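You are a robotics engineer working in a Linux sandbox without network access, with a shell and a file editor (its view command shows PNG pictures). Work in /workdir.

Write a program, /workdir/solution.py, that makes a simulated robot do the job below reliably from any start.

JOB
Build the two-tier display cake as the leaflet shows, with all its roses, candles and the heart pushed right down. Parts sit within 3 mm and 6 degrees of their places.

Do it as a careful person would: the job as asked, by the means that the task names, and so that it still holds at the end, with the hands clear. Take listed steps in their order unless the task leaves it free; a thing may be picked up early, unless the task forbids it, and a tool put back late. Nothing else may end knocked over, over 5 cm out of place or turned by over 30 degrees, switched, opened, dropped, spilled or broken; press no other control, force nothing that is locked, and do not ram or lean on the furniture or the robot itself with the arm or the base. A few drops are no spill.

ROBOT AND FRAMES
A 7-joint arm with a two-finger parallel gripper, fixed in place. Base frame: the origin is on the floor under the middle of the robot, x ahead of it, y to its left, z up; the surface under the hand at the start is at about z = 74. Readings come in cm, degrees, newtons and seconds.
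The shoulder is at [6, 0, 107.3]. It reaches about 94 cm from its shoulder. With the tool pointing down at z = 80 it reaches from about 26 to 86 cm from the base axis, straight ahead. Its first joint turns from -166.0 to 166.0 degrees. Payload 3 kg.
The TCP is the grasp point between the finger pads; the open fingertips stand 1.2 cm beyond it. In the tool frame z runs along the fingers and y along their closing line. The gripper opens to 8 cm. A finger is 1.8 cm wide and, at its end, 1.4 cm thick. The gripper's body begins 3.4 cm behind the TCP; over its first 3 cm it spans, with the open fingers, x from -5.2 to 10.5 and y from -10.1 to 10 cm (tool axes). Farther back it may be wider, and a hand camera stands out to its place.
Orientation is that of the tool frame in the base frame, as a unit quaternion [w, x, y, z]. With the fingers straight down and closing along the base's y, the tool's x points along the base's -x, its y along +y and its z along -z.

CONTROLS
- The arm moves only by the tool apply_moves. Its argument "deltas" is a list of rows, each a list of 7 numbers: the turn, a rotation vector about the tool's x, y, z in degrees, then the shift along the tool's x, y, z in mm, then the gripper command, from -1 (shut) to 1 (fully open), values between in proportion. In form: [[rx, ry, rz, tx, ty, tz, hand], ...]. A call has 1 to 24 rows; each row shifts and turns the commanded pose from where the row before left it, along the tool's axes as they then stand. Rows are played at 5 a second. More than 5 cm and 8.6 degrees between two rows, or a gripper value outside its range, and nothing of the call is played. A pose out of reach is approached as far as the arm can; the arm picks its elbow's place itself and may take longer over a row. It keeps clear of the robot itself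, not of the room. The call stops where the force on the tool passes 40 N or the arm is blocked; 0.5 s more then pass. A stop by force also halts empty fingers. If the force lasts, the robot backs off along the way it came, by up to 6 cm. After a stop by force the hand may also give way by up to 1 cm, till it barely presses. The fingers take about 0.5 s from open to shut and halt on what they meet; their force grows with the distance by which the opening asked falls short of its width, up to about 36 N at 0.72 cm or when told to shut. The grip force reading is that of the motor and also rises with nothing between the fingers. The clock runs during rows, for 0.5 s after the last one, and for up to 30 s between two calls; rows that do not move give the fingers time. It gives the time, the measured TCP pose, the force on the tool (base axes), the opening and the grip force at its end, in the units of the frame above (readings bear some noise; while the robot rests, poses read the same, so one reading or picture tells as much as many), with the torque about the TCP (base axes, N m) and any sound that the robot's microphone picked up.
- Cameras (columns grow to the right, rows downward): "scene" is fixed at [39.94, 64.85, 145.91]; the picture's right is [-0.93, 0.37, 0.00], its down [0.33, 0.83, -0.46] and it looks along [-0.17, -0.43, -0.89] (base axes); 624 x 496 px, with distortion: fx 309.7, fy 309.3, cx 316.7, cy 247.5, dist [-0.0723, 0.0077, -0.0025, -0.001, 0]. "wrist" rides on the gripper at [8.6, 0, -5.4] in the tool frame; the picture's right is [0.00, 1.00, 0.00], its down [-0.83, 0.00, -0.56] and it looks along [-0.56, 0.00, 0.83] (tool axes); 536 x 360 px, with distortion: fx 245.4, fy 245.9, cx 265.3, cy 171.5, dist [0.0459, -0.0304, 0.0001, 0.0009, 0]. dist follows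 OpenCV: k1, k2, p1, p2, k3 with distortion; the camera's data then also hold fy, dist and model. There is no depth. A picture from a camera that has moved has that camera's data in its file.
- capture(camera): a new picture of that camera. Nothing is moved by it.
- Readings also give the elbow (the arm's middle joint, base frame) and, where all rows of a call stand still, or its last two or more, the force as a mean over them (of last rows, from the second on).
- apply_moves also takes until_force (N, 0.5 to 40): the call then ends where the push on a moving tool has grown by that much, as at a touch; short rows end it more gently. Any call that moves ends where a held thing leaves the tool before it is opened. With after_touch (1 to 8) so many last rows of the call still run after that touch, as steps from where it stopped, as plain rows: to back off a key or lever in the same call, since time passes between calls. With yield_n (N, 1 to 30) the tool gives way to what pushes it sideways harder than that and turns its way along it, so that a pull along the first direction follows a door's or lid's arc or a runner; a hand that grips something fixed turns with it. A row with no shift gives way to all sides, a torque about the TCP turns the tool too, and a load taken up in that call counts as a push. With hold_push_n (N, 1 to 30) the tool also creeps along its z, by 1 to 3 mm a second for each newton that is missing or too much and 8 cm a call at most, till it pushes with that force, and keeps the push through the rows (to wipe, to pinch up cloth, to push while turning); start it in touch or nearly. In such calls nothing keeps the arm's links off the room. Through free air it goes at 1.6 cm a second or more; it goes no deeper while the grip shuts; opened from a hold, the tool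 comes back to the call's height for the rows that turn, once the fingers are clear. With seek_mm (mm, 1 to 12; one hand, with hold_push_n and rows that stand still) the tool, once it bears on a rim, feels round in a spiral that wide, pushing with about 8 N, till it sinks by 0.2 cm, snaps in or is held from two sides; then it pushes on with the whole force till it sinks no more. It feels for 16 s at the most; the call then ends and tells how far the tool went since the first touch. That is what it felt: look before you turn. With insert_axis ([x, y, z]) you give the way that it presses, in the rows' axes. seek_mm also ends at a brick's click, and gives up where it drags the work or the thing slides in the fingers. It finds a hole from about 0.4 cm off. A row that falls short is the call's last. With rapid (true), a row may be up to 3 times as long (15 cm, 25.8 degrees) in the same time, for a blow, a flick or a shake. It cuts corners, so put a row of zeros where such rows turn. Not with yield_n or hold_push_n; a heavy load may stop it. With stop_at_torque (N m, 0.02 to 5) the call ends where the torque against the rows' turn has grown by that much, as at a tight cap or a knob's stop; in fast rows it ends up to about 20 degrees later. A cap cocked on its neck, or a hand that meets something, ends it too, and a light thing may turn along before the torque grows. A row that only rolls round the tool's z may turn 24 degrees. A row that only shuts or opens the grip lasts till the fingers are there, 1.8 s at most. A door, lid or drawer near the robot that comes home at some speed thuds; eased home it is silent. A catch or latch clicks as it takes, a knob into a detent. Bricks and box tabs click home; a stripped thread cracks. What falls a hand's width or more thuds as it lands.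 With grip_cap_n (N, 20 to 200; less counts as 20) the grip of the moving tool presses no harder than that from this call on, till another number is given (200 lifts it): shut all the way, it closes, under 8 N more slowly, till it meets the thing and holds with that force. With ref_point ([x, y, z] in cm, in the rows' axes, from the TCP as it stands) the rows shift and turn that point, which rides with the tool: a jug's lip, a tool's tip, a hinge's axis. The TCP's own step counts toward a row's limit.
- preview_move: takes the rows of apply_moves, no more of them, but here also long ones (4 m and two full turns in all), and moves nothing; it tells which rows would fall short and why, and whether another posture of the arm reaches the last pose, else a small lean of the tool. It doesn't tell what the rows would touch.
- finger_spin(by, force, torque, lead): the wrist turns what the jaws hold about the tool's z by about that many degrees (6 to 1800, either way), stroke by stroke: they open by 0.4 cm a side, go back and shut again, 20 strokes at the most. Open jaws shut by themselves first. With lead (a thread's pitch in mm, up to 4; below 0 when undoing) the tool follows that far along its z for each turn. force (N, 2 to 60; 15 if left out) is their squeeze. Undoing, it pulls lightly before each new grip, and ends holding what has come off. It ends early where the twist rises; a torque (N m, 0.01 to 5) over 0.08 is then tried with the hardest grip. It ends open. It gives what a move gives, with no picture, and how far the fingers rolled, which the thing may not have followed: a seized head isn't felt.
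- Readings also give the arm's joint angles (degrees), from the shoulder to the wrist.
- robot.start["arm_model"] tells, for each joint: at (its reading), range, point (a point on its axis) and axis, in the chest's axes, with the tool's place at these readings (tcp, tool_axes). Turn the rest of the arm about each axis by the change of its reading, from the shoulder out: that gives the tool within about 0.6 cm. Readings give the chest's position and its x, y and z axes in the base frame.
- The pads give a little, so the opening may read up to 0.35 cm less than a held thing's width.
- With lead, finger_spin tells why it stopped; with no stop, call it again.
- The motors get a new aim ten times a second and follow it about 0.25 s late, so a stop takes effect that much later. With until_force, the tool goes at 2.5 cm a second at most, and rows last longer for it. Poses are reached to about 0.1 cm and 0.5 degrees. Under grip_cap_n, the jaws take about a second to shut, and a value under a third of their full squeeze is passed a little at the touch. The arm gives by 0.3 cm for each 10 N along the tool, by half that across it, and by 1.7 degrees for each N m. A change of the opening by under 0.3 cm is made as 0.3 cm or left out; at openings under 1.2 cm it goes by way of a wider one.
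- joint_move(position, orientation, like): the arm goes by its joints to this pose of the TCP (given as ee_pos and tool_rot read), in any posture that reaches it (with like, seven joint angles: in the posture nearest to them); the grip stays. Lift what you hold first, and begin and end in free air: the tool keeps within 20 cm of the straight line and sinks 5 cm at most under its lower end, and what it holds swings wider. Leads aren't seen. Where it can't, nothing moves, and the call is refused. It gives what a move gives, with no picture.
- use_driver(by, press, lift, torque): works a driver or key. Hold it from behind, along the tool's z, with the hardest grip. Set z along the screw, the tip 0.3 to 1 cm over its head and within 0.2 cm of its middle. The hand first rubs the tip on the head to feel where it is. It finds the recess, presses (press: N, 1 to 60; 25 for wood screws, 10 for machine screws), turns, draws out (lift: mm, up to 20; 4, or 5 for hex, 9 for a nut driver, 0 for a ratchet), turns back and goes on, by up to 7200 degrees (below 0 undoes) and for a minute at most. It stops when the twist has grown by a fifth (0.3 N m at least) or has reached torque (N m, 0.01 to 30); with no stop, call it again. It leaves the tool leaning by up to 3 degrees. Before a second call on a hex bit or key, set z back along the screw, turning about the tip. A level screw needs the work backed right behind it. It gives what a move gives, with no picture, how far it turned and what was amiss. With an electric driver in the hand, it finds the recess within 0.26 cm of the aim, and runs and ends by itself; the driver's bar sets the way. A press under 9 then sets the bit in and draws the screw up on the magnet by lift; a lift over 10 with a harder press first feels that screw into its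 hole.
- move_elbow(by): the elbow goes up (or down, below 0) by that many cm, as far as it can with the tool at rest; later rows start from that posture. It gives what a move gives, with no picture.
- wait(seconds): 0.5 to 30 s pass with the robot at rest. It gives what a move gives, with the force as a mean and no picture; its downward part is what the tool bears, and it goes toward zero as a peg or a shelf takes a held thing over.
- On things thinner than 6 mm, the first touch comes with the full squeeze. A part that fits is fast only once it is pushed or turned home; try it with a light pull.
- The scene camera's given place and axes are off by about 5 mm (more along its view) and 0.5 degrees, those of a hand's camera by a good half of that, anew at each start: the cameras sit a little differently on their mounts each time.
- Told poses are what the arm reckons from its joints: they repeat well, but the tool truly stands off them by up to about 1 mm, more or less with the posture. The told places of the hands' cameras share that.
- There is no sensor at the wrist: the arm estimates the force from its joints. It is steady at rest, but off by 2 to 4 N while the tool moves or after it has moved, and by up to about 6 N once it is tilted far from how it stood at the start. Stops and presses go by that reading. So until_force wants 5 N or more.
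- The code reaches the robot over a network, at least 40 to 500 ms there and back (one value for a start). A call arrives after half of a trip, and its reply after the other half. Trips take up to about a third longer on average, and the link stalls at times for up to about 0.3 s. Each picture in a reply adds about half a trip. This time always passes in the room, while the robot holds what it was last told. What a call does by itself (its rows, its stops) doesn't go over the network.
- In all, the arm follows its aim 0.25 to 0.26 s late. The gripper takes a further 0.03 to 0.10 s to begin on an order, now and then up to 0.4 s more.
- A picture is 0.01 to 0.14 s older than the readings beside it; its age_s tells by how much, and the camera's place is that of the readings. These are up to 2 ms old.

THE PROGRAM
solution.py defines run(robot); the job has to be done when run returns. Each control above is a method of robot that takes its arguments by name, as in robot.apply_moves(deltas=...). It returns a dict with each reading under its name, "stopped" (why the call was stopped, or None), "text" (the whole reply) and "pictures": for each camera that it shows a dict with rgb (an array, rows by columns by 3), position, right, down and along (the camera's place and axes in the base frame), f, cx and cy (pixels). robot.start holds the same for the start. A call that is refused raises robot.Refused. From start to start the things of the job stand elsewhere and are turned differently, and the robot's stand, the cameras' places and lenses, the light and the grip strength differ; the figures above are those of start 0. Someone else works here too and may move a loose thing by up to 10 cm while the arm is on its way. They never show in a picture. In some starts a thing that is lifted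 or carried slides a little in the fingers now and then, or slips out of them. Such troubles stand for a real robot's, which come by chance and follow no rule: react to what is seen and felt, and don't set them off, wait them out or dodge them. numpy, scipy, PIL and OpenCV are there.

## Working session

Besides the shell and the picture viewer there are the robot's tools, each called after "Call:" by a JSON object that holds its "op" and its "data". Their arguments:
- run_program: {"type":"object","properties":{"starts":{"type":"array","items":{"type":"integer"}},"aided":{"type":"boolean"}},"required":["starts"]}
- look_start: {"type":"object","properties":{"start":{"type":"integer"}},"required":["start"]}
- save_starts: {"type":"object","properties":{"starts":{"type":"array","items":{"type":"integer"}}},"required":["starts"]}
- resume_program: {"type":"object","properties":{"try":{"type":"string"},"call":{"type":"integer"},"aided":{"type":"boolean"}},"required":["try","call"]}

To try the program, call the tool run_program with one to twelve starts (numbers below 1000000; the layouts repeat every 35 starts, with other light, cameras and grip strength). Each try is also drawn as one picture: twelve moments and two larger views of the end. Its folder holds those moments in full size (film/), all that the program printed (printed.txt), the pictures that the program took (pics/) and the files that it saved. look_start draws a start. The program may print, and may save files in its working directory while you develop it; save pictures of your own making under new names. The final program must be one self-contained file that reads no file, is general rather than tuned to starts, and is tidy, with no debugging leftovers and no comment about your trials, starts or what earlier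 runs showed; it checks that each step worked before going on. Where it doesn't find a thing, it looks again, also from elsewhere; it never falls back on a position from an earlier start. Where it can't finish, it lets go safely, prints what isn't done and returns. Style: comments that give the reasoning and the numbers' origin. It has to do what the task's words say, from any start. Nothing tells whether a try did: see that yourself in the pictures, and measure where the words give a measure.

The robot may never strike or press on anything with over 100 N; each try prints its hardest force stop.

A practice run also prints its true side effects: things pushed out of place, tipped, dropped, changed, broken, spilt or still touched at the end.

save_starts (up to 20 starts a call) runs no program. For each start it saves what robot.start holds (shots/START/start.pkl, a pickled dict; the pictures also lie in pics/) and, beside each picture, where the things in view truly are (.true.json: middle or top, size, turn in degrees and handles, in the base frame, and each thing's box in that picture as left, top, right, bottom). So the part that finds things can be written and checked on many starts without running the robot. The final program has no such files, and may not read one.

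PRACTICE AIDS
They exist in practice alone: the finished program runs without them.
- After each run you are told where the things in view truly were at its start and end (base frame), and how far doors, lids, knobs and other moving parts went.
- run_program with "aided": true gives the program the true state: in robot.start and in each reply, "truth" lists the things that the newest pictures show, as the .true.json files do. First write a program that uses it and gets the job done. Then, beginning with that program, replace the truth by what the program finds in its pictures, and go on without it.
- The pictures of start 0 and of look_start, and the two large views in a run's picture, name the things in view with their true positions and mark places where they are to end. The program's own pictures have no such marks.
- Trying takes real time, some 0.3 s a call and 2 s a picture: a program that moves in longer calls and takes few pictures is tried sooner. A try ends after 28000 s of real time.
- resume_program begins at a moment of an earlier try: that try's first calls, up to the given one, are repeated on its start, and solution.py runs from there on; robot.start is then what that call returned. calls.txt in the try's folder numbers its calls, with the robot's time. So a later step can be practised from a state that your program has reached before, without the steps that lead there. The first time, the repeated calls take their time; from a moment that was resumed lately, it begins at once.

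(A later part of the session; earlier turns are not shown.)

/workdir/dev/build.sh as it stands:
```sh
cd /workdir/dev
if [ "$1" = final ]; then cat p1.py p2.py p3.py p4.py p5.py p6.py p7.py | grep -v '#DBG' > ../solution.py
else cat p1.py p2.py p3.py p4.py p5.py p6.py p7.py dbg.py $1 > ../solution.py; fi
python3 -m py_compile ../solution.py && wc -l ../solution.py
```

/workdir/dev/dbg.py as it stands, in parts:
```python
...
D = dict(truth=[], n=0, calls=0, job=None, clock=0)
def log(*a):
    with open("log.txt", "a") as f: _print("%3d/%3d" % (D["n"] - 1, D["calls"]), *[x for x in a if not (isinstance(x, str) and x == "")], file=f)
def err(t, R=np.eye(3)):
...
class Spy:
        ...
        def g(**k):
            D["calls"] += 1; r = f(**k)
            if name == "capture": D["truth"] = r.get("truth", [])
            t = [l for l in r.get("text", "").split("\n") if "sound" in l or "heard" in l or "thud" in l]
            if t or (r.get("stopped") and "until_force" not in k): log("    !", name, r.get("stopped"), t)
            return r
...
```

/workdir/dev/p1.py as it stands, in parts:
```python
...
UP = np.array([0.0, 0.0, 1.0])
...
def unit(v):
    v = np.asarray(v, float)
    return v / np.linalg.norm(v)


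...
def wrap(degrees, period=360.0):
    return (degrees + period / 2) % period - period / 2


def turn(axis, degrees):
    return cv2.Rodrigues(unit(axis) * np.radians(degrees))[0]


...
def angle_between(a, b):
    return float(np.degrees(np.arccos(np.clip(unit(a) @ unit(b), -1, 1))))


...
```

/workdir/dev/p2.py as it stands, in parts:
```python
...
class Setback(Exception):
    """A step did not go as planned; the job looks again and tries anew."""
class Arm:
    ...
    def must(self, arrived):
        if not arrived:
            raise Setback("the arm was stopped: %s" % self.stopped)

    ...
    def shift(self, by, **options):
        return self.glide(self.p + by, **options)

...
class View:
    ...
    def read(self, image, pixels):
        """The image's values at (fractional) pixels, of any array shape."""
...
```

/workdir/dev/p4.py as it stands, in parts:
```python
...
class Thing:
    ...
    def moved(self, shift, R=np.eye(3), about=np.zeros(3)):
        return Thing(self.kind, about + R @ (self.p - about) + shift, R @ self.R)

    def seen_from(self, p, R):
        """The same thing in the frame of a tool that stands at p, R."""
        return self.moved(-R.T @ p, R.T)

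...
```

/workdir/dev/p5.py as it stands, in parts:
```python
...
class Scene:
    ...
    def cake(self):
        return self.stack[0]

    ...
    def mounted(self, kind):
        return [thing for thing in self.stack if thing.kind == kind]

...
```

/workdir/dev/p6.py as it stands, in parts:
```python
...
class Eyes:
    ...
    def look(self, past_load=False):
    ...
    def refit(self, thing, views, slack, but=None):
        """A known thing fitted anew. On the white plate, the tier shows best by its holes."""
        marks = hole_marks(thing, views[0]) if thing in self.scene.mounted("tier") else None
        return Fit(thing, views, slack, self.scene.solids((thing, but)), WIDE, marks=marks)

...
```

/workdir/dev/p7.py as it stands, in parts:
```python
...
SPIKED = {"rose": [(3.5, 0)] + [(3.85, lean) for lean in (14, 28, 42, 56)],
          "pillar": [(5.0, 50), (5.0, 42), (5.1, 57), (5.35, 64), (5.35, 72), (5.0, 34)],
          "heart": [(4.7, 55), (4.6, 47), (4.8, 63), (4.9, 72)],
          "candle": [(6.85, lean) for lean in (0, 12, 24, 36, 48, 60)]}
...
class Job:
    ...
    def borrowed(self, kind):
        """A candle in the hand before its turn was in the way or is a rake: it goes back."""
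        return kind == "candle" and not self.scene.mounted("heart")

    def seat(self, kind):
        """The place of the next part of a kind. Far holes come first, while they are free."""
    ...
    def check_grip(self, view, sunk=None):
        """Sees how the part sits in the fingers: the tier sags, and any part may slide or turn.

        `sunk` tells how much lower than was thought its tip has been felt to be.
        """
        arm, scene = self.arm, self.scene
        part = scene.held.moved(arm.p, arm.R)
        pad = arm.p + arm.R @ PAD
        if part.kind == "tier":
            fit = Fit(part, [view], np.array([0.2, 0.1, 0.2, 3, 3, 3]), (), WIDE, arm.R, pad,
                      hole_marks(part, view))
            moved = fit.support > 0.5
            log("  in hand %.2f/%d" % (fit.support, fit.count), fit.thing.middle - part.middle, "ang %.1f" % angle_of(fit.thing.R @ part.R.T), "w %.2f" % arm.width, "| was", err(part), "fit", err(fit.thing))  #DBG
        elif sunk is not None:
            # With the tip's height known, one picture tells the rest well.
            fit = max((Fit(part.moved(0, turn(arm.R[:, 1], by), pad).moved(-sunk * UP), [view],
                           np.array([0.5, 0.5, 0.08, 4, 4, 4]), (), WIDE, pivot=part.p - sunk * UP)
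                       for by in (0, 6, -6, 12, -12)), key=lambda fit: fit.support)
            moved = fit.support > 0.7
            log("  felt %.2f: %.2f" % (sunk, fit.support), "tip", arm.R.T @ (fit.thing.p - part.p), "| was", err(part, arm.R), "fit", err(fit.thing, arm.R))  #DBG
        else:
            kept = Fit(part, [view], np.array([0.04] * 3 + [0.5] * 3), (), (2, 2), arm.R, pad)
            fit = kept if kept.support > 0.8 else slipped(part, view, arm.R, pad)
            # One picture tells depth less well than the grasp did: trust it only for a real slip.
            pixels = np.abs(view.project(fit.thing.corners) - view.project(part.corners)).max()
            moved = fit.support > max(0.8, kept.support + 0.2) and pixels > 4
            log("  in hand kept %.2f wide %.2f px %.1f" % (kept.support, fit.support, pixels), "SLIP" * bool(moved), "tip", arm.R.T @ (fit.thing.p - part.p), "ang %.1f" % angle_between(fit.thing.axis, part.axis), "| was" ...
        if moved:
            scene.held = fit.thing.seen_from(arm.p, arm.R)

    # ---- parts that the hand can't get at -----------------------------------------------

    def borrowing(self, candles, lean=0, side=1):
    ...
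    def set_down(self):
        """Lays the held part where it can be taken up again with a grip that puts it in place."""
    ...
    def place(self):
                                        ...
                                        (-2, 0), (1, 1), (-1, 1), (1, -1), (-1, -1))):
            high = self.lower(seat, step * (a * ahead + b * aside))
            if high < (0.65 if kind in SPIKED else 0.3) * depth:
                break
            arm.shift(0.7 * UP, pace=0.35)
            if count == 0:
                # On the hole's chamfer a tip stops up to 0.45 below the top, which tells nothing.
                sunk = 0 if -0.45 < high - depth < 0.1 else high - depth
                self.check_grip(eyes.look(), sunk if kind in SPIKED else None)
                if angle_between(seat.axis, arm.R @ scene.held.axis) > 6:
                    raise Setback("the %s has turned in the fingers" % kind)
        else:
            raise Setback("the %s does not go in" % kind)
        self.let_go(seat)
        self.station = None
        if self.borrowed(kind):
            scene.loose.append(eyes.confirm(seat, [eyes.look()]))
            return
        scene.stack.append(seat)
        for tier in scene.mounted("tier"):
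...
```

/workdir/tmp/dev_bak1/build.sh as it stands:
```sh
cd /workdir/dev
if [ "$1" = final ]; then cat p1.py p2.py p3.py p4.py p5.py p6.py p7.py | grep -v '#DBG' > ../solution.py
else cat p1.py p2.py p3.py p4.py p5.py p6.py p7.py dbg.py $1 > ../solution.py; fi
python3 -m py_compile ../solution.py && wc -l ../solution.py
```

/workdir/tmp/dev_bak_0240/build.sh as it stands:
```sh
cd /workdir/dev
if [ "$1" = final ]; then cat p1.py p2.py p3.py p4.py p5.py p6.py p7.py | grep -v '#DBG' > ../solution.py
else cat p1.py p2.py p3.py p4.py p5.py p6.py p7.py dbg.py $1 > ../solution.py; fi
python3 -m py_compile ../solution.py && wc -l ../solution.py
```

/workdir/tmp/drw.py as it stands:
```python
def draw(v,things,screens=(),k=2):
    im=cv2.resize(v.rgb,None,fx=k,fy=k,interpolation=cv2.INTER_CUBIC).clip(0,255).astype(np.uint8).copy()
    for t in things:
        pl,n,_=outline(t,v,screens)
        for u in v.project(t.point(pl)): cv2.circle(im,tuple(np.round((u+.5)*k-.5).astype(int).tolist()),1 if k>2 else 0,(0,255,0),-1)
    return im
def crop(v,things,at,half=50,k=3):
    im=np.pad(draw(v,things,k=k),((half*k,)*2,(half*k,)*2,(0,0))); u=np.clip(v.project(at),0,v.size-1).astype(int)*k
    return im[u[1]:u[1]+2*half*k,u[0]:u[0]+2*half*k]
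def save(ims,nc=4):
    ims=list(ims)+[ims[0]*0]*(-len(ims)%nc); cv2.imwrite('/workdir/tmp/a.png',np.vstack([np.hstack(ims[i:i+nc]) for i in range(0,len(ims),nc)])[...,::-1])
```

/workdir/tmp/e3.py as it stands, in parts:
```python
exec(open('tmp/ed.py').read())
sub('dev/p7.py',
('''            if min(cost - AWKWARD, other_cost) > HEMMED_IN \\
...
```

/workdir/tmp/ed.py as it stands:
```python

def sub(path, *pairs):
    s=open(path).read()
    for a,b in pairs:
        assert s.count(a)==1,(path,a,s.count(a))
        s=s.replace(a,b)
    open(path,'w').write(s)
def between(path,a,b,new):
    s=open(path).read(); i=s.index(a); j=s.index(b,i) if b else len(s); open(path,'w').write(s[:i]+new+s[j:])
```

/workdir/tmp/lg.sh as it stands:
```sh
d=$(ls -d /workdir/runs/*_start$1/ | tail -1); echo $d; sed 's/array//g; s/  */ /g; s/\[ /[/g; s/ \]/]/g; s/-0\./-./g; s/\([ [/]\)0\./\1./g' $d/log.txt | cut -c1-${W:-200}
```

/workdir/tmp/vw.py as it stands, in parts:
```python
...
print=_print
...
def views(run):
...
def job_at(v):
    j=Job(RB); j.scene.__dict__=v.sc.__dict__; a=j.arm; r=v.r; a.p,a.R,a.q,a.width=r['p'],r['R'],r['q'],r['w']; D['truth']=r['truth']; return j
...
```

View /workdir/tmp/a.png

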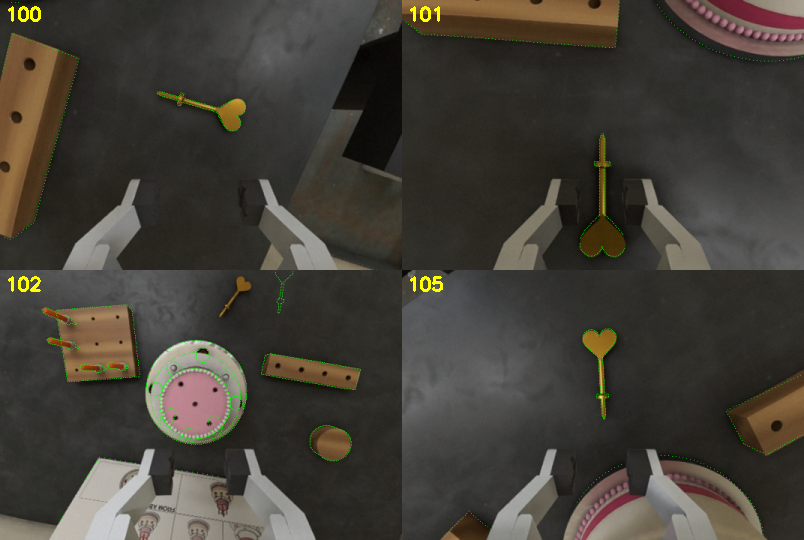

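```bash
cd /workdir; cat > tmp/e4.py <<'E'
exec(open('tmp/ed.py').read())
sub('dev/p7.py',
('''        `sunk` tells how much lower than was thought its tip has been felt to be.
''','''        `sunk` tells how much lower than was thought its tip has been felt to be. Returns whether
        the picture gave a new pose.
'''),
('''            scene.held = fit.thing.seen_from(arm.p, arm.R)

''','''            scene.held = fit.thing.seen_from(arm.p, arm.R)
        return moved

'''),
('''                self.check_grip(eyes.look(), sunk if kind in SPIKED else None)
                if angle_between(seat.axis, arm.R @ scene.held.axis) > 6:
                    raise Setback("the %s has turned in the fingers" % kind)
''','''                seen = self.check_grip(eyes.look(), sunk if kind in SPIKED else None)
                if angle_between(seat.axis, arm.R @ scene.held.axis) > 6:
                    raise Setback("the %s has turned in the fingers" % kind)
            elif count == 2 and kind in SPIKED and not seen:
                # It sits unlike anything expected, and more groping would work it out of the grip.
                return self.set_down()
'''))
E
python3 tmp/e4.py; bash dev/build.sh; sed -n '/    def travel/,/    def choose/p' dev/p5.py | head -75; bash tmp/lg.sh 120 2>/dev/null | head -2
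```

```text
2774 ../solution.py
    def travel(self, p, R, posture):
        """Takes the hand to a pose by a free way."""
        arm = self.arm
        if angle_of(arm.R.T @ R) > 60 or not self.line_is_free(p, R, posture):
            self.swing_over(p, R, posture)
        if dist(p, arm.p) > 0.3 or angle_of(arm.R.T @ R) > 1.5:
            arm.must(arm.glide(p, R))

    def viewpoint(self, target, distance, slants, avoid, wide):
        """An easy pose from which the camera sees `target` in the middle of its picture.

        `avoid` lists camera places that were used already: a new view should differ.
        `wide` is a direction that the picture's long side should follow, or None.
        """
        choices, solids = [], self.scene.solids()
        for slant in slants:
            for side in range(0, 360, 45) if slant else [0]:
                out = UP * np.cos(np.radians(slant)) + heading(side) * np.sin(np.radians(slant))
                eye = target + out * distance
                if any(angle_between(out, used - target) < 20 for used in avoid):
                    continue
                hidden = 6 * (gap(np.linspace(target + 5.5 * out, eye, 20), solids) < 0.5)
                for roll in range(0, 360, 20):
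                    # Aimed 7 degrees off, since the fingers fill the picture's lower edge.
                    R = frame(-out, heading(roll)) @ turn([1, 0, 0], -7) @ CAMERA_AXES.T
                    p = eye - R @ CAMERA_PLACE
                    q = best_posture(p, R)
                    if q is not None:
                        cost = (strain(q) + np.abs(q - self.arm.q).max() / 60 + hidden
                                + abs(slant - slants[0]) / 6)
                        if wide is not None:
                            cost += 8 * (1 - abs(R[:, 1] @ wide))
                        choices.append((cost, p, R, q))
        for _, p, R, q in sorted(choices, key=lambda c: c[0]):
            if min(self.room(p, R, self.arm.width)) > 2.5 and arm_gap(q, solids) > 2:
                return p, R, q
        return None

    def choose(self, candidates, opening, work, rise, stroke=None):
/workdir/runs/064_start120/
```

```bash
cd /workdir; cat > tmp/e5.py <<'E'
exec(open('tmp/ed.py').read())
sub('dev/p7.py',
('''                return self.set_down()
        else:
''','''                arm.must(arm.shift(3 * UP, pace=1.0))
                return self.set_down()
        else:
'''))
E
python3 tmp/e5.py; cat > dev/x14.py <<'E'
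_cg = Job.check_grip
def check_grip(self, view, sunk=None):
    k = self.scene.held.kind; st = D.setdefault('inj', {})
    if k in SPIKED and st.get(k, 0) < 2 and not self.borrowed(k) and (k != 'pillar' or len(self.scene.mounted(k)) >= 2) and (k != 'candle' or len(self.scene.mounted(k)) >= 2):
        if sunk is None and st.get(k, 0) == 0:
            _cg(self, view); h = self.scene.held
            self.scene.held = h.moved(np.array([0, 0.0, 0]) + 1.1 * unit(np.cross(h.axis, [0, 1, 0]))); st[k] = 1; log("INJECT", k)
        elif sunk is not None: st[k] = 2
        return False
    return _cg(self, view, sunk)
Job.check_grip = check_grip
E
bash dev/build.sh x14.py
```

```text
2786 ../solution.py
```

Call:
{"op": "run_program", "data": {"starts": [134,135], "aided": true}}

```text
start 134: the program ran to its end; ended at 1897 s after 888 calls; force stops 0; side effects: none; picture: runs/068_start134/film.png
truly, at the start (base frame, cm): cake pillar middle [40.8, 29.6, 75.1], turned -98.0 degrees; sugar rose middle [56.5, -14.9, 76.7], turned -101.0 degrees; cake pillar middle [38.9, 20.1, 75.1], turned 164.0 degrees; sugar rose middle [55.5, -20.0, 76.7], turned -101.0 degrees; cake pillar middle [59.2, 20.1, 75.1], turned 10.0 degrees; sugar rose middle [54.5, -25.1, 76.7], turned -101.0 degrees; cake pillar middle [53.4, 19.8, 75.1], turned 0.0 degrees; sugar rose middle [61.6, -15.9, 76.7], turned -101.0 degrees; separator plate middle [64.3, 32.1, 77.6], turned -87.0 degrees; top tier middle [70.3, 18.8, 76.7], turned -90.0 degrees; heart topper middle [36.6, -24.8, 74.6], turned -102.0 degrees; cake candle middle [60.6, -21.0, 78.9], turned -101.0 degrees; cake candle middle [59.6, -26.1, 78.9], turned -101.0 degrees; cake candle middle [66.7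, -16.9, 78.9], turned -101.0 degrees; cake candle middle [65.7, -22.0, 78.9], turned -101.0 degrees; display cake middle [58.6, 2.0, 78.1], turned -90.0 degrees
truly, at the end (base frame, cm): cake pillar middle [63.0, -2.4, 83.9], turned -137.0 degrees; sugar rose middle [50.8, 2.0, 81.9], turned 47.0 degrees; cake pillar middle [54.2, -2.4, 83.9], turned -163.0 degrees; sugar rose middle [58.6, -5.8, 81.9], turned 69.0 degrees; cake pillar middle [54.2, 6.3, 83.9], turned 16.0 degrees; separator plate middle [58.6, 2.0, 87.8], turned 180.0 degrees; top tier middle [58.5, 2.0, 90.3], turned -179.0 degrees; heart topper middle [58.5, 1.9, 95.5], turned -86.0 degrees; cake candle middle [56.1, -0.5, 95.0], turned 40.0 degrees; cake candle middle [56.1, 4.3, 95.0], turned -125.0 degrees; cake candle middle [60.9, -0.4, 95.0], turned -82.0 degrees; cake candle middle [60.9, 4.4, 95.0], turned 139.0 degrees; display cake middle [58.6, 2.0, 78.1], turned -90.0 degrees; pillar block middle [46.9, 27.1, 75.5], turned -104.0 degrees; decoration block middle [60.6, -21.0, 75.5], turned -101.0 degrees
The cake is built. | 1x the bar has been moved. | 1x the table is not felt. | 1x the candle has turned in the fingers.
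VERDICT ro2 0.03 t0 | pi3 0.07 t0 | pl1 0.01 t0 y-0 | ti1 0.11 t0 y1 | he1 0.13 t0 y4 | ca4 0.13 t0

start 135: the program ran to its end; ended at 1831 s after 949 calls; force stops 0; side effects: none; picture: runs/068_start135/film.png
truly, at the start (base frame, cm): cake pillar middle [40.7, 21.4, 75.1], turned 155.0 degrees; sugar rose middle [62.9, -24.5, 76.7], turned -70.0 degrees; cake pillar middle [44.1, 12.5, 75.1], turned -74.0 degrees; sugar rose middle [64.7, -29.4, 76.7], turned -70.0 degrees; cake pillar middle [42.4, 38.1, 75.1], turned -127.0 degrees; sugar rose middle [66.4, -34.3, 76.7], turned -70.0 degrees; cake pillar middle [45.1, 1.4, 75.1], turned 17.0 degrees; sugar rose middle [67.8, -22.7, 76.7], turned -70.0 degrees; separator plate middle [71.2, 30.8, 77.6], turned -95.0 degrees; top tier middle [74.4, 14.8, 76.7], turned -95.0 degrees; heart topper middle [41.6, -31.1, 74.6], turned 88.0 degrees; cake candle middle [69.6, -27.6, 78.9], turned -70.0 degrees; cake candle middle [71.3, -32.5, 78.9], turned -70.0 degrees; cake candle middle [72.7, -21.0, 78.9], turned -70.0 degrees; cake candle middle [74.5, -25.9, 78.9], turned -70.0 degrees
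truly, at the end (base frame, cm): cake pillar middle [67.9, -7.4, 83.9], turned -142.0 degrees; sugar rose middle [55.8, -3.0, 81.9], turned 46.0 degrees; cake pillar middle [59.2, -7.4, 83.9], turned -146.0 degrees; sugar rose middle [63.6, -10.8, 81.9], turned 31.0 degrees; sugar rose middle [63.6, 4.8, 81.9], turned 0.0 degrees; cake pillar middle [59.2, 1.4, 83.9], turned 55.0 degrees; separator plate middle [63.6, -2.9, 87.8], turned -179.0 degrees; top tier middle [63.7, -3.1, 90.3], turned 179.0 degrees; heart topper middle [63.7, -3.1, 95.5], turned 38.0 degrees; cake candle middle [66.0, -5.5, 95.0], turned -34.0 degrees; cake candle middle [66.1, -0.7, 95.0], turned -71.0 degrees; cake candle middle [61.3, -0.6, 95.0], turned -45.0 degrees; cake candle middle [61.2, -5.4, 95.0], turned 160.0 degrees; display cake middle [63.6, -3.0, 78.1], turned -90.0 degrees; pillar block middle [54.6, 21.5, 75.5], turned -90.0 degrees; decoration block middle [69.6, -27.6, 75.5], turned -70.0 degrees
The cake is built. | 1x the candle finds no seat.
VERDICT ro3 0.03 t0 | pi3 0.07 t0 | pl1 0.10 t0 y1 | ti1 0.16 t0 y-1 | he1 0.15 t0 y-52 | ca4 0.14 t0
```

```bash
cd /workdir; for s in 135 134; do bash tmp/lg.sh $s | sed -n '/fetch heart/,/fetch candle/p' | cut -c1-170 | tail -32; echo; done;  bash tmp/lg.sh 134 | grep -B4 -A3 'table is not' | cut -c1-170; bash tmp/lg.sh 135 | grep -B6 -A6 'candle finds no' | cut -c1-170
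```

```text
 82/490 fetch heart [2.34]
 83/494 confirm heart .87/.88/163 [.11 .06 .01] e[-.08 .02 -.01] t93/93 y0.3
 83/494 pick cost .8 lean 47 tilt 46 camz .72
 84/497 confirm heart .81/.89/213 [.03 .01 .] e[-.06 .03 -.] t93/93 y-.2
 84/502 grip w .42 [-.03 .05 .02] [-3.21 -3.38 -.11]
 85/508 cake 1.00/.70/147 [-.04 .03 -.]
 85/508 stack 5 [-.04 -.08] turn -.02 res .01
 85/512 swing ends off by 7
 86/513 in hand kept .90 wide .90 px 1.1 tip [.02 .05 .01] ang .5 | was e[-.05 -.01 -.07] t0/1 y-.4 fit e[-.04 . -.06] t1/1 y-.3
 86/513 INJECT heart
 86/513 place cost 1.3
 86/518 lowered [. .] True first 2.41 high 2.41 [2.5 -1.8 -1.4] w .42
 87/523 lowered [. .] True first 2.41 high 2.41 [1.6 -1.2 -1.2] w .39
 87/529 lowered [.3 -.] True first 2.40 high 2.40 [1.2 -.9 -2.4] w .39
 87/531 deep swing True
 87/532 deep swing True
 87/540 set down [20.71 -20.51 1.83] tilt 92 cost 6.0
 90/548 heart .95/.80 .94/.80 .94/.80 .94/.80 .94/.80
 90/548 hunt heart [43.01 -23.64 75.83] missing 0 [(([42.96, -23.71, 74.67]), 'e[-.04 -.03 .07] t93/93 y-.7')]
 90/548 fetch heart [2.71]
 91/550 confirm heart .71/.80/162 [-.04 -. .01] e[-.08 -.03 .08] t93/93 y-1.0
 91/550 pick cost 1.1 lean 47 tilt 46 camz .72
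 92/553 confirm heart .84/.79/208 [.11 .02 .] e[.02 -.01 .08] t93/93 y-.6
 92/558 grip w .42 [.05 -.02 -.02] [-1.97 -.32 .48]
 93/564 cake 1.00/.68/148 [-.05 .01 -.]
 93/564 stack 5 [-.05 -.] turn -.08 res .01
 94/569 in hand kept .88 wide .88 px 2.6 tip [-.06 .02 -.02] ang .5 | was e[.15 . -.01] t0/0 y0.8 fit e[.1 -. -.06] t0/0 y0.8
 94/569 place cost 1.3
 94/576 lowered [. .] True first .00 high -.01 [2.9 -.8 -1.4] w .42
 95/579 heart turn -.2 .92 e[-.08 -.03 -.02] t0/0 y-.3
 96/580 seated .90/.76/142 [.16 .02 .07] askew 2.1 | seat e[-.08 -.03 -.02] t0/0 y-.3
 96/580 fetch candle [.11 .11 .11 .11]

 91/535 fetch heart [2.23]
 92/539 confirm heart .86/.85/160 [.15 .11 .] e[-.04 .05 -.01] t93/93 y-.4
 92/539 pick cost 1.9 lean 47 tilt 46 camz .72
 93/545 confirm heart .87/.73/196 [-. .04 .] e[-.05 .09 -.01] t93/93 y-.4
 93/550 grip w .43 [-.05 -.04 .] [.8 -.41 -.15]
 94/557 cake 1.00/.65/149 [-.04 .04 -.]
 94/557 stack 4 [-.1 -.01] turn .24 res .01
 95/563 in hand kept .95 wide .95 px .7 tip [. .03 .01] ang .1 | was e[.01 -.06 .06] t0/1 y-.4 fit e[.01 -.04 .06] t0/1 y-.3
 95/563 INJECT heart
 95/563 place cost .0
 95/568 lowered [-. .] True first 2.35 high 2.35 [-2.5 -1.6 .9] w .43
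 96/575 lowered [-. .] True first 2.38 high 2.38 [-1.3 .5 3.1] w .43
 96/581 lowered [-.3 .] True first 2.38 high 2.38 [-1. -1. 3.2] w .43
 96/588 swing ends off by 10
 96/593 set down [20.59 -20.47 1.79] tilt 91 cost 5.3
 99/601 heart .87/.83 .87/.83 .87/.83 .87/.83 .87/.83
 99/601 hunt heart [38.04 -18.56 75.79] missing 0 [(([38. , -18.66, 74.6]), 'e[-.1 -.08 -.] t93/93 y-.5')]
 99/601 fetch heart [1.75]
100/603 confirm heart .81/.87/161 [.02 .06 .] e[-.08 -.02 .] t93/93 y-.3
100/603 pick cost 1.4 lean 47 tilt 46 camz .72
101/608 confirm heart .87/.82/199 [.04 -. .] e[-.04 -.02 .] t93/93 y-.2
101/613 grip w .43 [.05 -.03 -.04] [-1.47 .19 2.75]
102/619 cake 1.00/.72/148 [-. .01 -.]
102/619 stack 5 [. .01] turn -.10 res .01
103/624 in hand kept .86 wide .86 px 1.2 tip [.01 -.06 .01] ang .2 | was e[-.05 .01 .05] t0/1 y1.0 fit e[-.03 -.03 .06] t0/1 y0.9
103/624 place cost .0
103/631 lowered [-. .] True first -.01 high -.01 [-.8 -.6 3.1] w .43
104/634 heart turn .2 .96 e[.05 -.01 -.02] t0/0 y-.1
105/635 seated .97/.93/129 [-.08 .04 -.05] askew 1.0 | seat e[.05 -.01 -.02] t0/0 y-.1
105/635 fetch candle [.11 .11 .11 .11]

119/721 place cost .1
119/726 lowered [. .] True first 2.42 high 2.42 [-.2 -1.4 2.8] w 1.05
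120/733 lowered [. .] True first 2.42 high 2.42 [.7 -1.7 4.5] w 1.05
120/739 lowered [.29 .06] True first 2.43 high 2.43 [-.3 -.3 2.2] w 1.05
120/748 SETBACK the table is not felt
121/754 cake 1.00/.76/123 [-.13 .05 -.]
121/754 stack 2 [-.06 -.08] turn .51 res .01
122/760 in hand kept .86 wide .86 px 1.7 tip [-.09 -.01 -.03] ang .3 | was e[.32 -.04 .15] t0/16 fit e[.25 -.05 .12] t0/16
121/761 grip w 1.02 [-. .02 -.05] [-1.18 -.43 -.07]
122/768 cake 1.00/.74/115 [-.08 .03 .]
122/768 stack 4 [.13 .] turn -.15 res .05
123/775 in hand kept .38 wide .63 px 9.5 tip [-.29 .26 .75] ang 7.2 | was e[1.62 -.09 -1.13] t0/34 fit e[1.7 -.03 -.73] t7/34
123/775 place cost 1.0
123/781 lowered [. .] False first -.96 high -.96 [2.7 -1.3 -2.4] w .00
123/781 SETBACK the candle finds no seat
124/784 seated .54/.08/139 [.03 -.12 .39] askew 1.0 | seat e[-3.77 -.72 1.23] t0/92 y-22.0
125/788 seated .43/.05/221 [.05 -.13 .41] askew .8 | seat e[-3.77 -.72 1.23] t0/92 y-22.0
126/790 seated .37/.04/259 [.06 -.12 .39] askew .8 | seat e[-3.77 -.72 1.23] t0/92 y-22.0
130/798 candle .90/.57 .90/.57 .90/.57 .61/.34 .62/.26
130/798 hunt candle [61.08 -.69 94.09] missing 0 [(([65.23, .05, 93.8]), 'e[.04 -.04 -.] t93/92 y-179.3')]
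130/798 fetch candle [14.23]
```

```bash
cd /workdir; bash tmp/lg.sh 135 | sed -n '/INJECT candle/,/candle finds no/p' | cut -c1-150 | tail -16; grep -h 'heart turn' runs/0[4-6]*/log.txt | awk '{for(i=1;i<=NF;i++) if($i=="turn") printf "%s ",$(i+1)}'; python3 tmp/vw.py 068_start135 "[121,123,124,-2]" 1 2
```

```text
118/736 in hand kept .90 wide .90 px 1.2 tip [-.06 -. .03] ang .5 | was e[.1 -.03 -.05] t0/0 fit e[.08 -.01 -.02] t0/0
118/736 place cost .1
118/743 lowered [. .] True first .09 high .08 [-.5 -1.6 .4] w 1.05
119/746 seated .92/.48/86 [.04 . .16] askew .4 | seat e[-.19 -.02 .03] t0/0
119/746 fetch candle [3.48]
119/749 swing ends off by 7
120/751 confirm candle .95/.87/125 [.03 -.05 .] e[.03 -.07 -.02] t92/92 y-179.3
120/751 pick cost 1.2 lean 48 tilt 44 camz .70
121/756 confirm candle .97/.78/157 [-.06 .06 .] e[-.02 -.01 -.02] t92/92 y-179.3
121/761 grip w 1.02 [-. .02 -.05] [-1.18 -.43 -.07]
122/768 cake 1.00/.74/115 [-.08 .03 .]
122/768 stack 4 [.13 .] turn -.15 res .05
123/775 in hand kept .38 wide .63 px 9.5 tip [-.29 .26 .75] ang 7.2 | was e[1.62 -.09 -1.13] t0/34 fit e[1.7 -.03 -.73] t7/34
123/775 place cost 1.0
123/781 lowered [. .] False first -.96 high -.96 [2.7 -1.3 -2.4] w .00
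123/781 SETBACK the candle finds no seat
1.9 -0.2 0.7 0.7 0.6 -0.1 1.1 10.7 5.3 -0.2 -0.2 0.3 -0.7 -1.2 0.5 0.8 0.8 0.4 0.6 -0.1 -0.3 -1.2 -0.4 0.6 -0.1 -0.3 0.6 1.3 -0.1 4.8 1.4 0.9 2.6 0.2 1.8 0.6 -0.6 -0.5 0.2 1.8 2.7 -0.1 -0.3 1.3 5.8 0.6 -0.8 0.8 0.4 0.8 0.9 -1.6 -6.6 -2.1 1.6 -0.1 0.4 -0.1 1.0 -0.3 -1.1 1.4 0.1 1.7 0.3 0.6 -0.1 -1.5 0.7 -0.1 1.1 0.6 0.5 0.2 0.6 -0.1 -4.7 1.7 2.8 0.7 0.1 0.8 0.1 0.5 0.8 5.0 2.1 0.7 1.8 3.1 1.1 0.2 0.4 0.2 -0.2 
```

View /workdir/tmp/a.png

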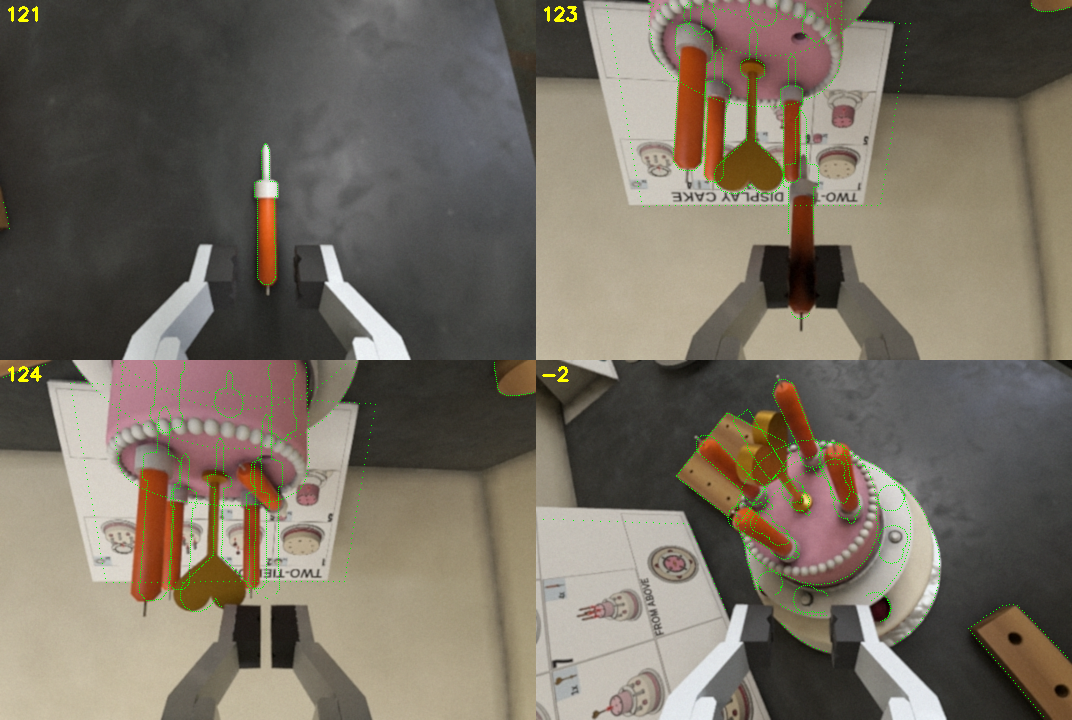

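```bash
cd /workdir; sed -n '/^def heart_half/,/^SHAPES/p' dev/p4.py; sed -n '/^class Fit/,/def /p' dev/p4.py | head -30; grep -n "^NEAR\|^WIDE\|^STANDING\|^ON_SURFACE" dev/p4.py; cat > tmp/q11.py <<'E'
import sys; sys.argv=['x']
src=open('tmp/vw.py').read().split("if __name__")[0]; exec(src)
import time,os
for d in sorted(glob.glob('runs/06[78]_*'))+sorted(glob.glob('runs/061_*'))+sorted(glob.glob('runs/053_*')):
    name=d.split('/')[1]
    n=[int(l.split('/')[0]) for l in open(d+'/log.txt') if ' centre [' in l]
    if not n: continue
    V=views(name); v=V[n[-1]]; j=job_at(v); heart=j.scene.mounted('heart')[0]; t=time.time()
    slack=np.array([0.15,0.15,0.1,1.5,1.5,8])
    fits=[j.eyes.refit(heart.moved(0,turn(UP,by),heart.p),[v],slack,heart) for by in range(-84,85,12)]
    f=max(fits,key=lambda f:f.merit); ok=sorted([round(g.merit,2) for g in fits if abs(wrap(g.thing.yaw-f.thing.yaw,180))>5])[-1]
    print(name,'sup %.2f merit %.2f next %.2f n %d'%(f.support,f.merit,ok,f.count),'turn %.1f'%wrap(f.thing.yaw-j.scene.cake.yaw,180),err(f.thing),'%.1fs'%(time.time()-t))
E
OMP_NUM_THREADS=1 python3 tmp/q11.py
```

```text
def heart_half(side):
    """A round lobe with the heart's point, 0.84 thick."""
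    circle = map(heading, range(0, 360, 20))
    edge = [(side * 0.87 + 0.88 * x, 8.67 + 0.88 * z) for x, z, _ in circle] + [(0, 6.56)]
    return Angular("gold", np.array([(x, y, z) for x, z in edge for y in (-0.42, 0.42)]))


# Spiked parts have their origin at the spike's tip, the others in the middle of their foot.
# The first piece has the colour that the thing is sought by.
SHAPES = {
class Fit:
    """A thing moved so that its outline lies on the edges that some views show.

    `slack` tells how far off it may have been: cm along and degrees about `axes`, round
    `pivot`. `screens` are solids that may hide it; `marks` are points on it (own frame) with
    their pixels in the first view. Of the result, `support` is the share of the outline that
    lies on edges, `contrast` how well the colours agree, `count` how many points were seen.
    """

    def __init__(self, thing, views, slack, screens=(), spans=NEAR, axes=np.eye(3),
120:ON_SURFACE = np.array([2, 2, 0.02, 0.3, 0.3, 15])
122:STANDING = np.array([0.6, 0.6, 0.05, 1, 1, 1])
124:NEAR, WIDE = (6, 4, 3, 2, 2), (10, 6, 4, 3, 2, 2)
067_start122 sup 0.93 merit 0.35 next 0.09 n 140 turn 1.0 e[-0.1   0.04 -0.06] t1/0 y-0.7 0.9s
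067_start123 sup 0.99 merit 0.63 next 0.14 n 138 turn -0.6 e[-0.1  -0.04 -0.09] t1/0 y-0.1 0.9s
067_start124 sup 0.99 merit 0.51 next 0.07 n 151 turn 1.0 e[ 0.05  0.1  -0.02] t1/0 y-0.1 0.9s
067_start125 sup 1.00 merit 0.59 next 0.17 n 137 turn 0.4 e[ 0.11 -0.06 -0.11] t1/0 y0.4 1.0s
067_start126 sup 0.99 merit 0.49 next 0.16 n 147 turn 0.4 e[-0.03 -0.   -0.02] t1/0 y0.4 0.9s
067_start127 sup 0.94 merit 0.40 next 0.11 n 145 turn 0.3 e[ 0.03  0.06 -0.03] t0/0 y-0.4 0.9s
067_start128 sup 0.98 merit 0.51 next 0.10 n 126 turn 0.9 e[ 0.03  0.19 -0.07] t0/0 y0.1 0.9s
067_start129 sup 0.99 merit 0.61 next 0.09 n 157 turn 0.7 e[ 0.07  0.06 -0.03] t0/0 y-0.1 0.9s
067_start130 sup 0.96 merit 0.44 next 0.09 n 134 turn 2.2 e[-0.06  0.01 -0.07] t1/0 y-0.6 0.9s
067_start131 sup 1.00 merit 0.58 next 0.09 n 121 turn 1.0 e[ 0.06  0.02 -0.06] t1/0 y-0.1 0.9s
067_start132 sup 0.99 merit 0.42 next 0.15 n 145 turn -0.7 e[-0.01 -0.03  0.01] t1/0 y0.5 0.8s
067_start133 sup 0.97 merit 0.41 next 0.15 n 140 turn -0.1 e[-0.06 -0.03 -0.03] t1/0 y-0.1 0.9s
068_start134 sup 0.90 merit 0.43 next 0.10 n 134 turn 3.6 e[-0.04  0.04 -0.08] t0/0 y-0.5 0.9s
068_start135 sup 0.97 merit 0.45 next 0.20 n 146 turn -53.1 e[ 0.02  0.02 -0.13] t0/0 y0.6 0.9s
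061_start95 sup 1.00 merit 0.55 next 0.08 n 132 turn 1.8 e[ 0.11  0.01 -0.08] t0/0 y-0.3 0.9s
053_start79 sup 0.99 merit 0.55 next 0.16 n 121 turn 1.4 e[-0.07 -0.05 -0.07] t1/0 y0.1 0.9s
053_start80 sup 0.88 merit 0.34 next 0.08 n 145 turn -1.1 e[ 0.09 -0.03 -0.08] t1/0 y0.5 0.9s
053_start81 sup 0.97 merit 0.54 next 0.08 n 120 turn -0.3 e[ 0.01  0.12 -0.1 ] t0/0 y0.6 0.9s
053_start83 sup 0.98 merit 0.49 next 0.13 n 143 turn 0.4 e[ 0.01  0.07 -0.06] t1/0 y0.6 0.9s
053_start84 sup 0.99 merit 0.51 next 0.13 n 143 turn -1.0 e[-0.1  -0.06 -0.06] t0/0 y0.0 0.9s
053_start86 sup 0.98 merit 0.47 next 0.12 n 147 turn 1.2 e[ 0.03 -0.01 -0.  ] t1/0 y-0.2 0.8s
053_start87 sup 0.98 merit 0.50 next 0.10 n 132 turn -0.6 e[-0.   -0.05 -0.02] t1/0 y0.5 0.8s
053_start88 sup 0.99 merit 0.52 next 0.06 n 141 turn 0.6 e[-0.09 -0.04 -0.07] t1/0 y-0.3 0.9s
053_start89 sup 0.99 merit 0.54 next 0.06 n 149 turn 0.9 e[ 0.02  0.18 -0.03] t0/0 y0.1 0.9s
053_start90 sup 0.98 merit 0.52 next 0.16 n 124 turn 1.1 e[ 0.11  0.04 -0.08] t0/0 y-0.1 0.9s
053_start91 sup 0.99 merit 0.60 next 0.08 n 143 turn -0.1 e[-0.02  0.04 -0.05] t1/0 y-0.2 0.9s
053_start92 sup 0.99 merit 0.53 next 0.11 n 130 turn -0.8 e[ 0.06 -0.12 -0.09] t0/0 y-0.3 0.9s
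```

```bash
cd /workdir; ls; wc -l dev/*.py; cat dev/build.sh
```

```text
__pycache__
dev
pics
runs
shots
solution.py
start0
tmp
    54 dev/base0.py
    66 dev/dbg.py
    14 dev/dl.py
    45 dev/kin0.py
    15 dev/lay.py
   316 dev/p1.py
   252 dev/p2.py
   131 dev/p3.py
   362 dev/p4.py
   274 dev/p5.py
   473 dev/p6.py
   901 dev/p7.py
     6 dev/t0.py
     8 dev/t1.py
    18 dev/t2.py
    29 dev/t3.py
    26 dev/x1.py
    25 dev/x10.py
    13 dev/x11.py
     7 dev/x12.py
    52 dev/x13.py
    11 dev/x14.py
    44 dev/x2.py
    52 dev/x3.py
    36 dev/x4.py
    58 dev/x5.py
    50 dev/x6.py
    32 dev/x7.py
    24 dev/x8.py
    17 dev/x9.py
    50 dev/x_collect.py
    61 dev/x_common.py
     1 dev/x_m.py
     4 dev/x_t.py
  3527 total
cd /workdir/dev
if [ "$1" = final ]; then cat p1.py p2.py p3.py p4.py p5.py p6.py p7.py | grep -v '#DBG' > ../solution.py
else cat p1.py p2.py p3.py p4.py p5.py p6.py p7.py dbg.py $1 > ../solution.py; fi
python3 -m py_compile ../solution.py && wc -l ../solution.py
```

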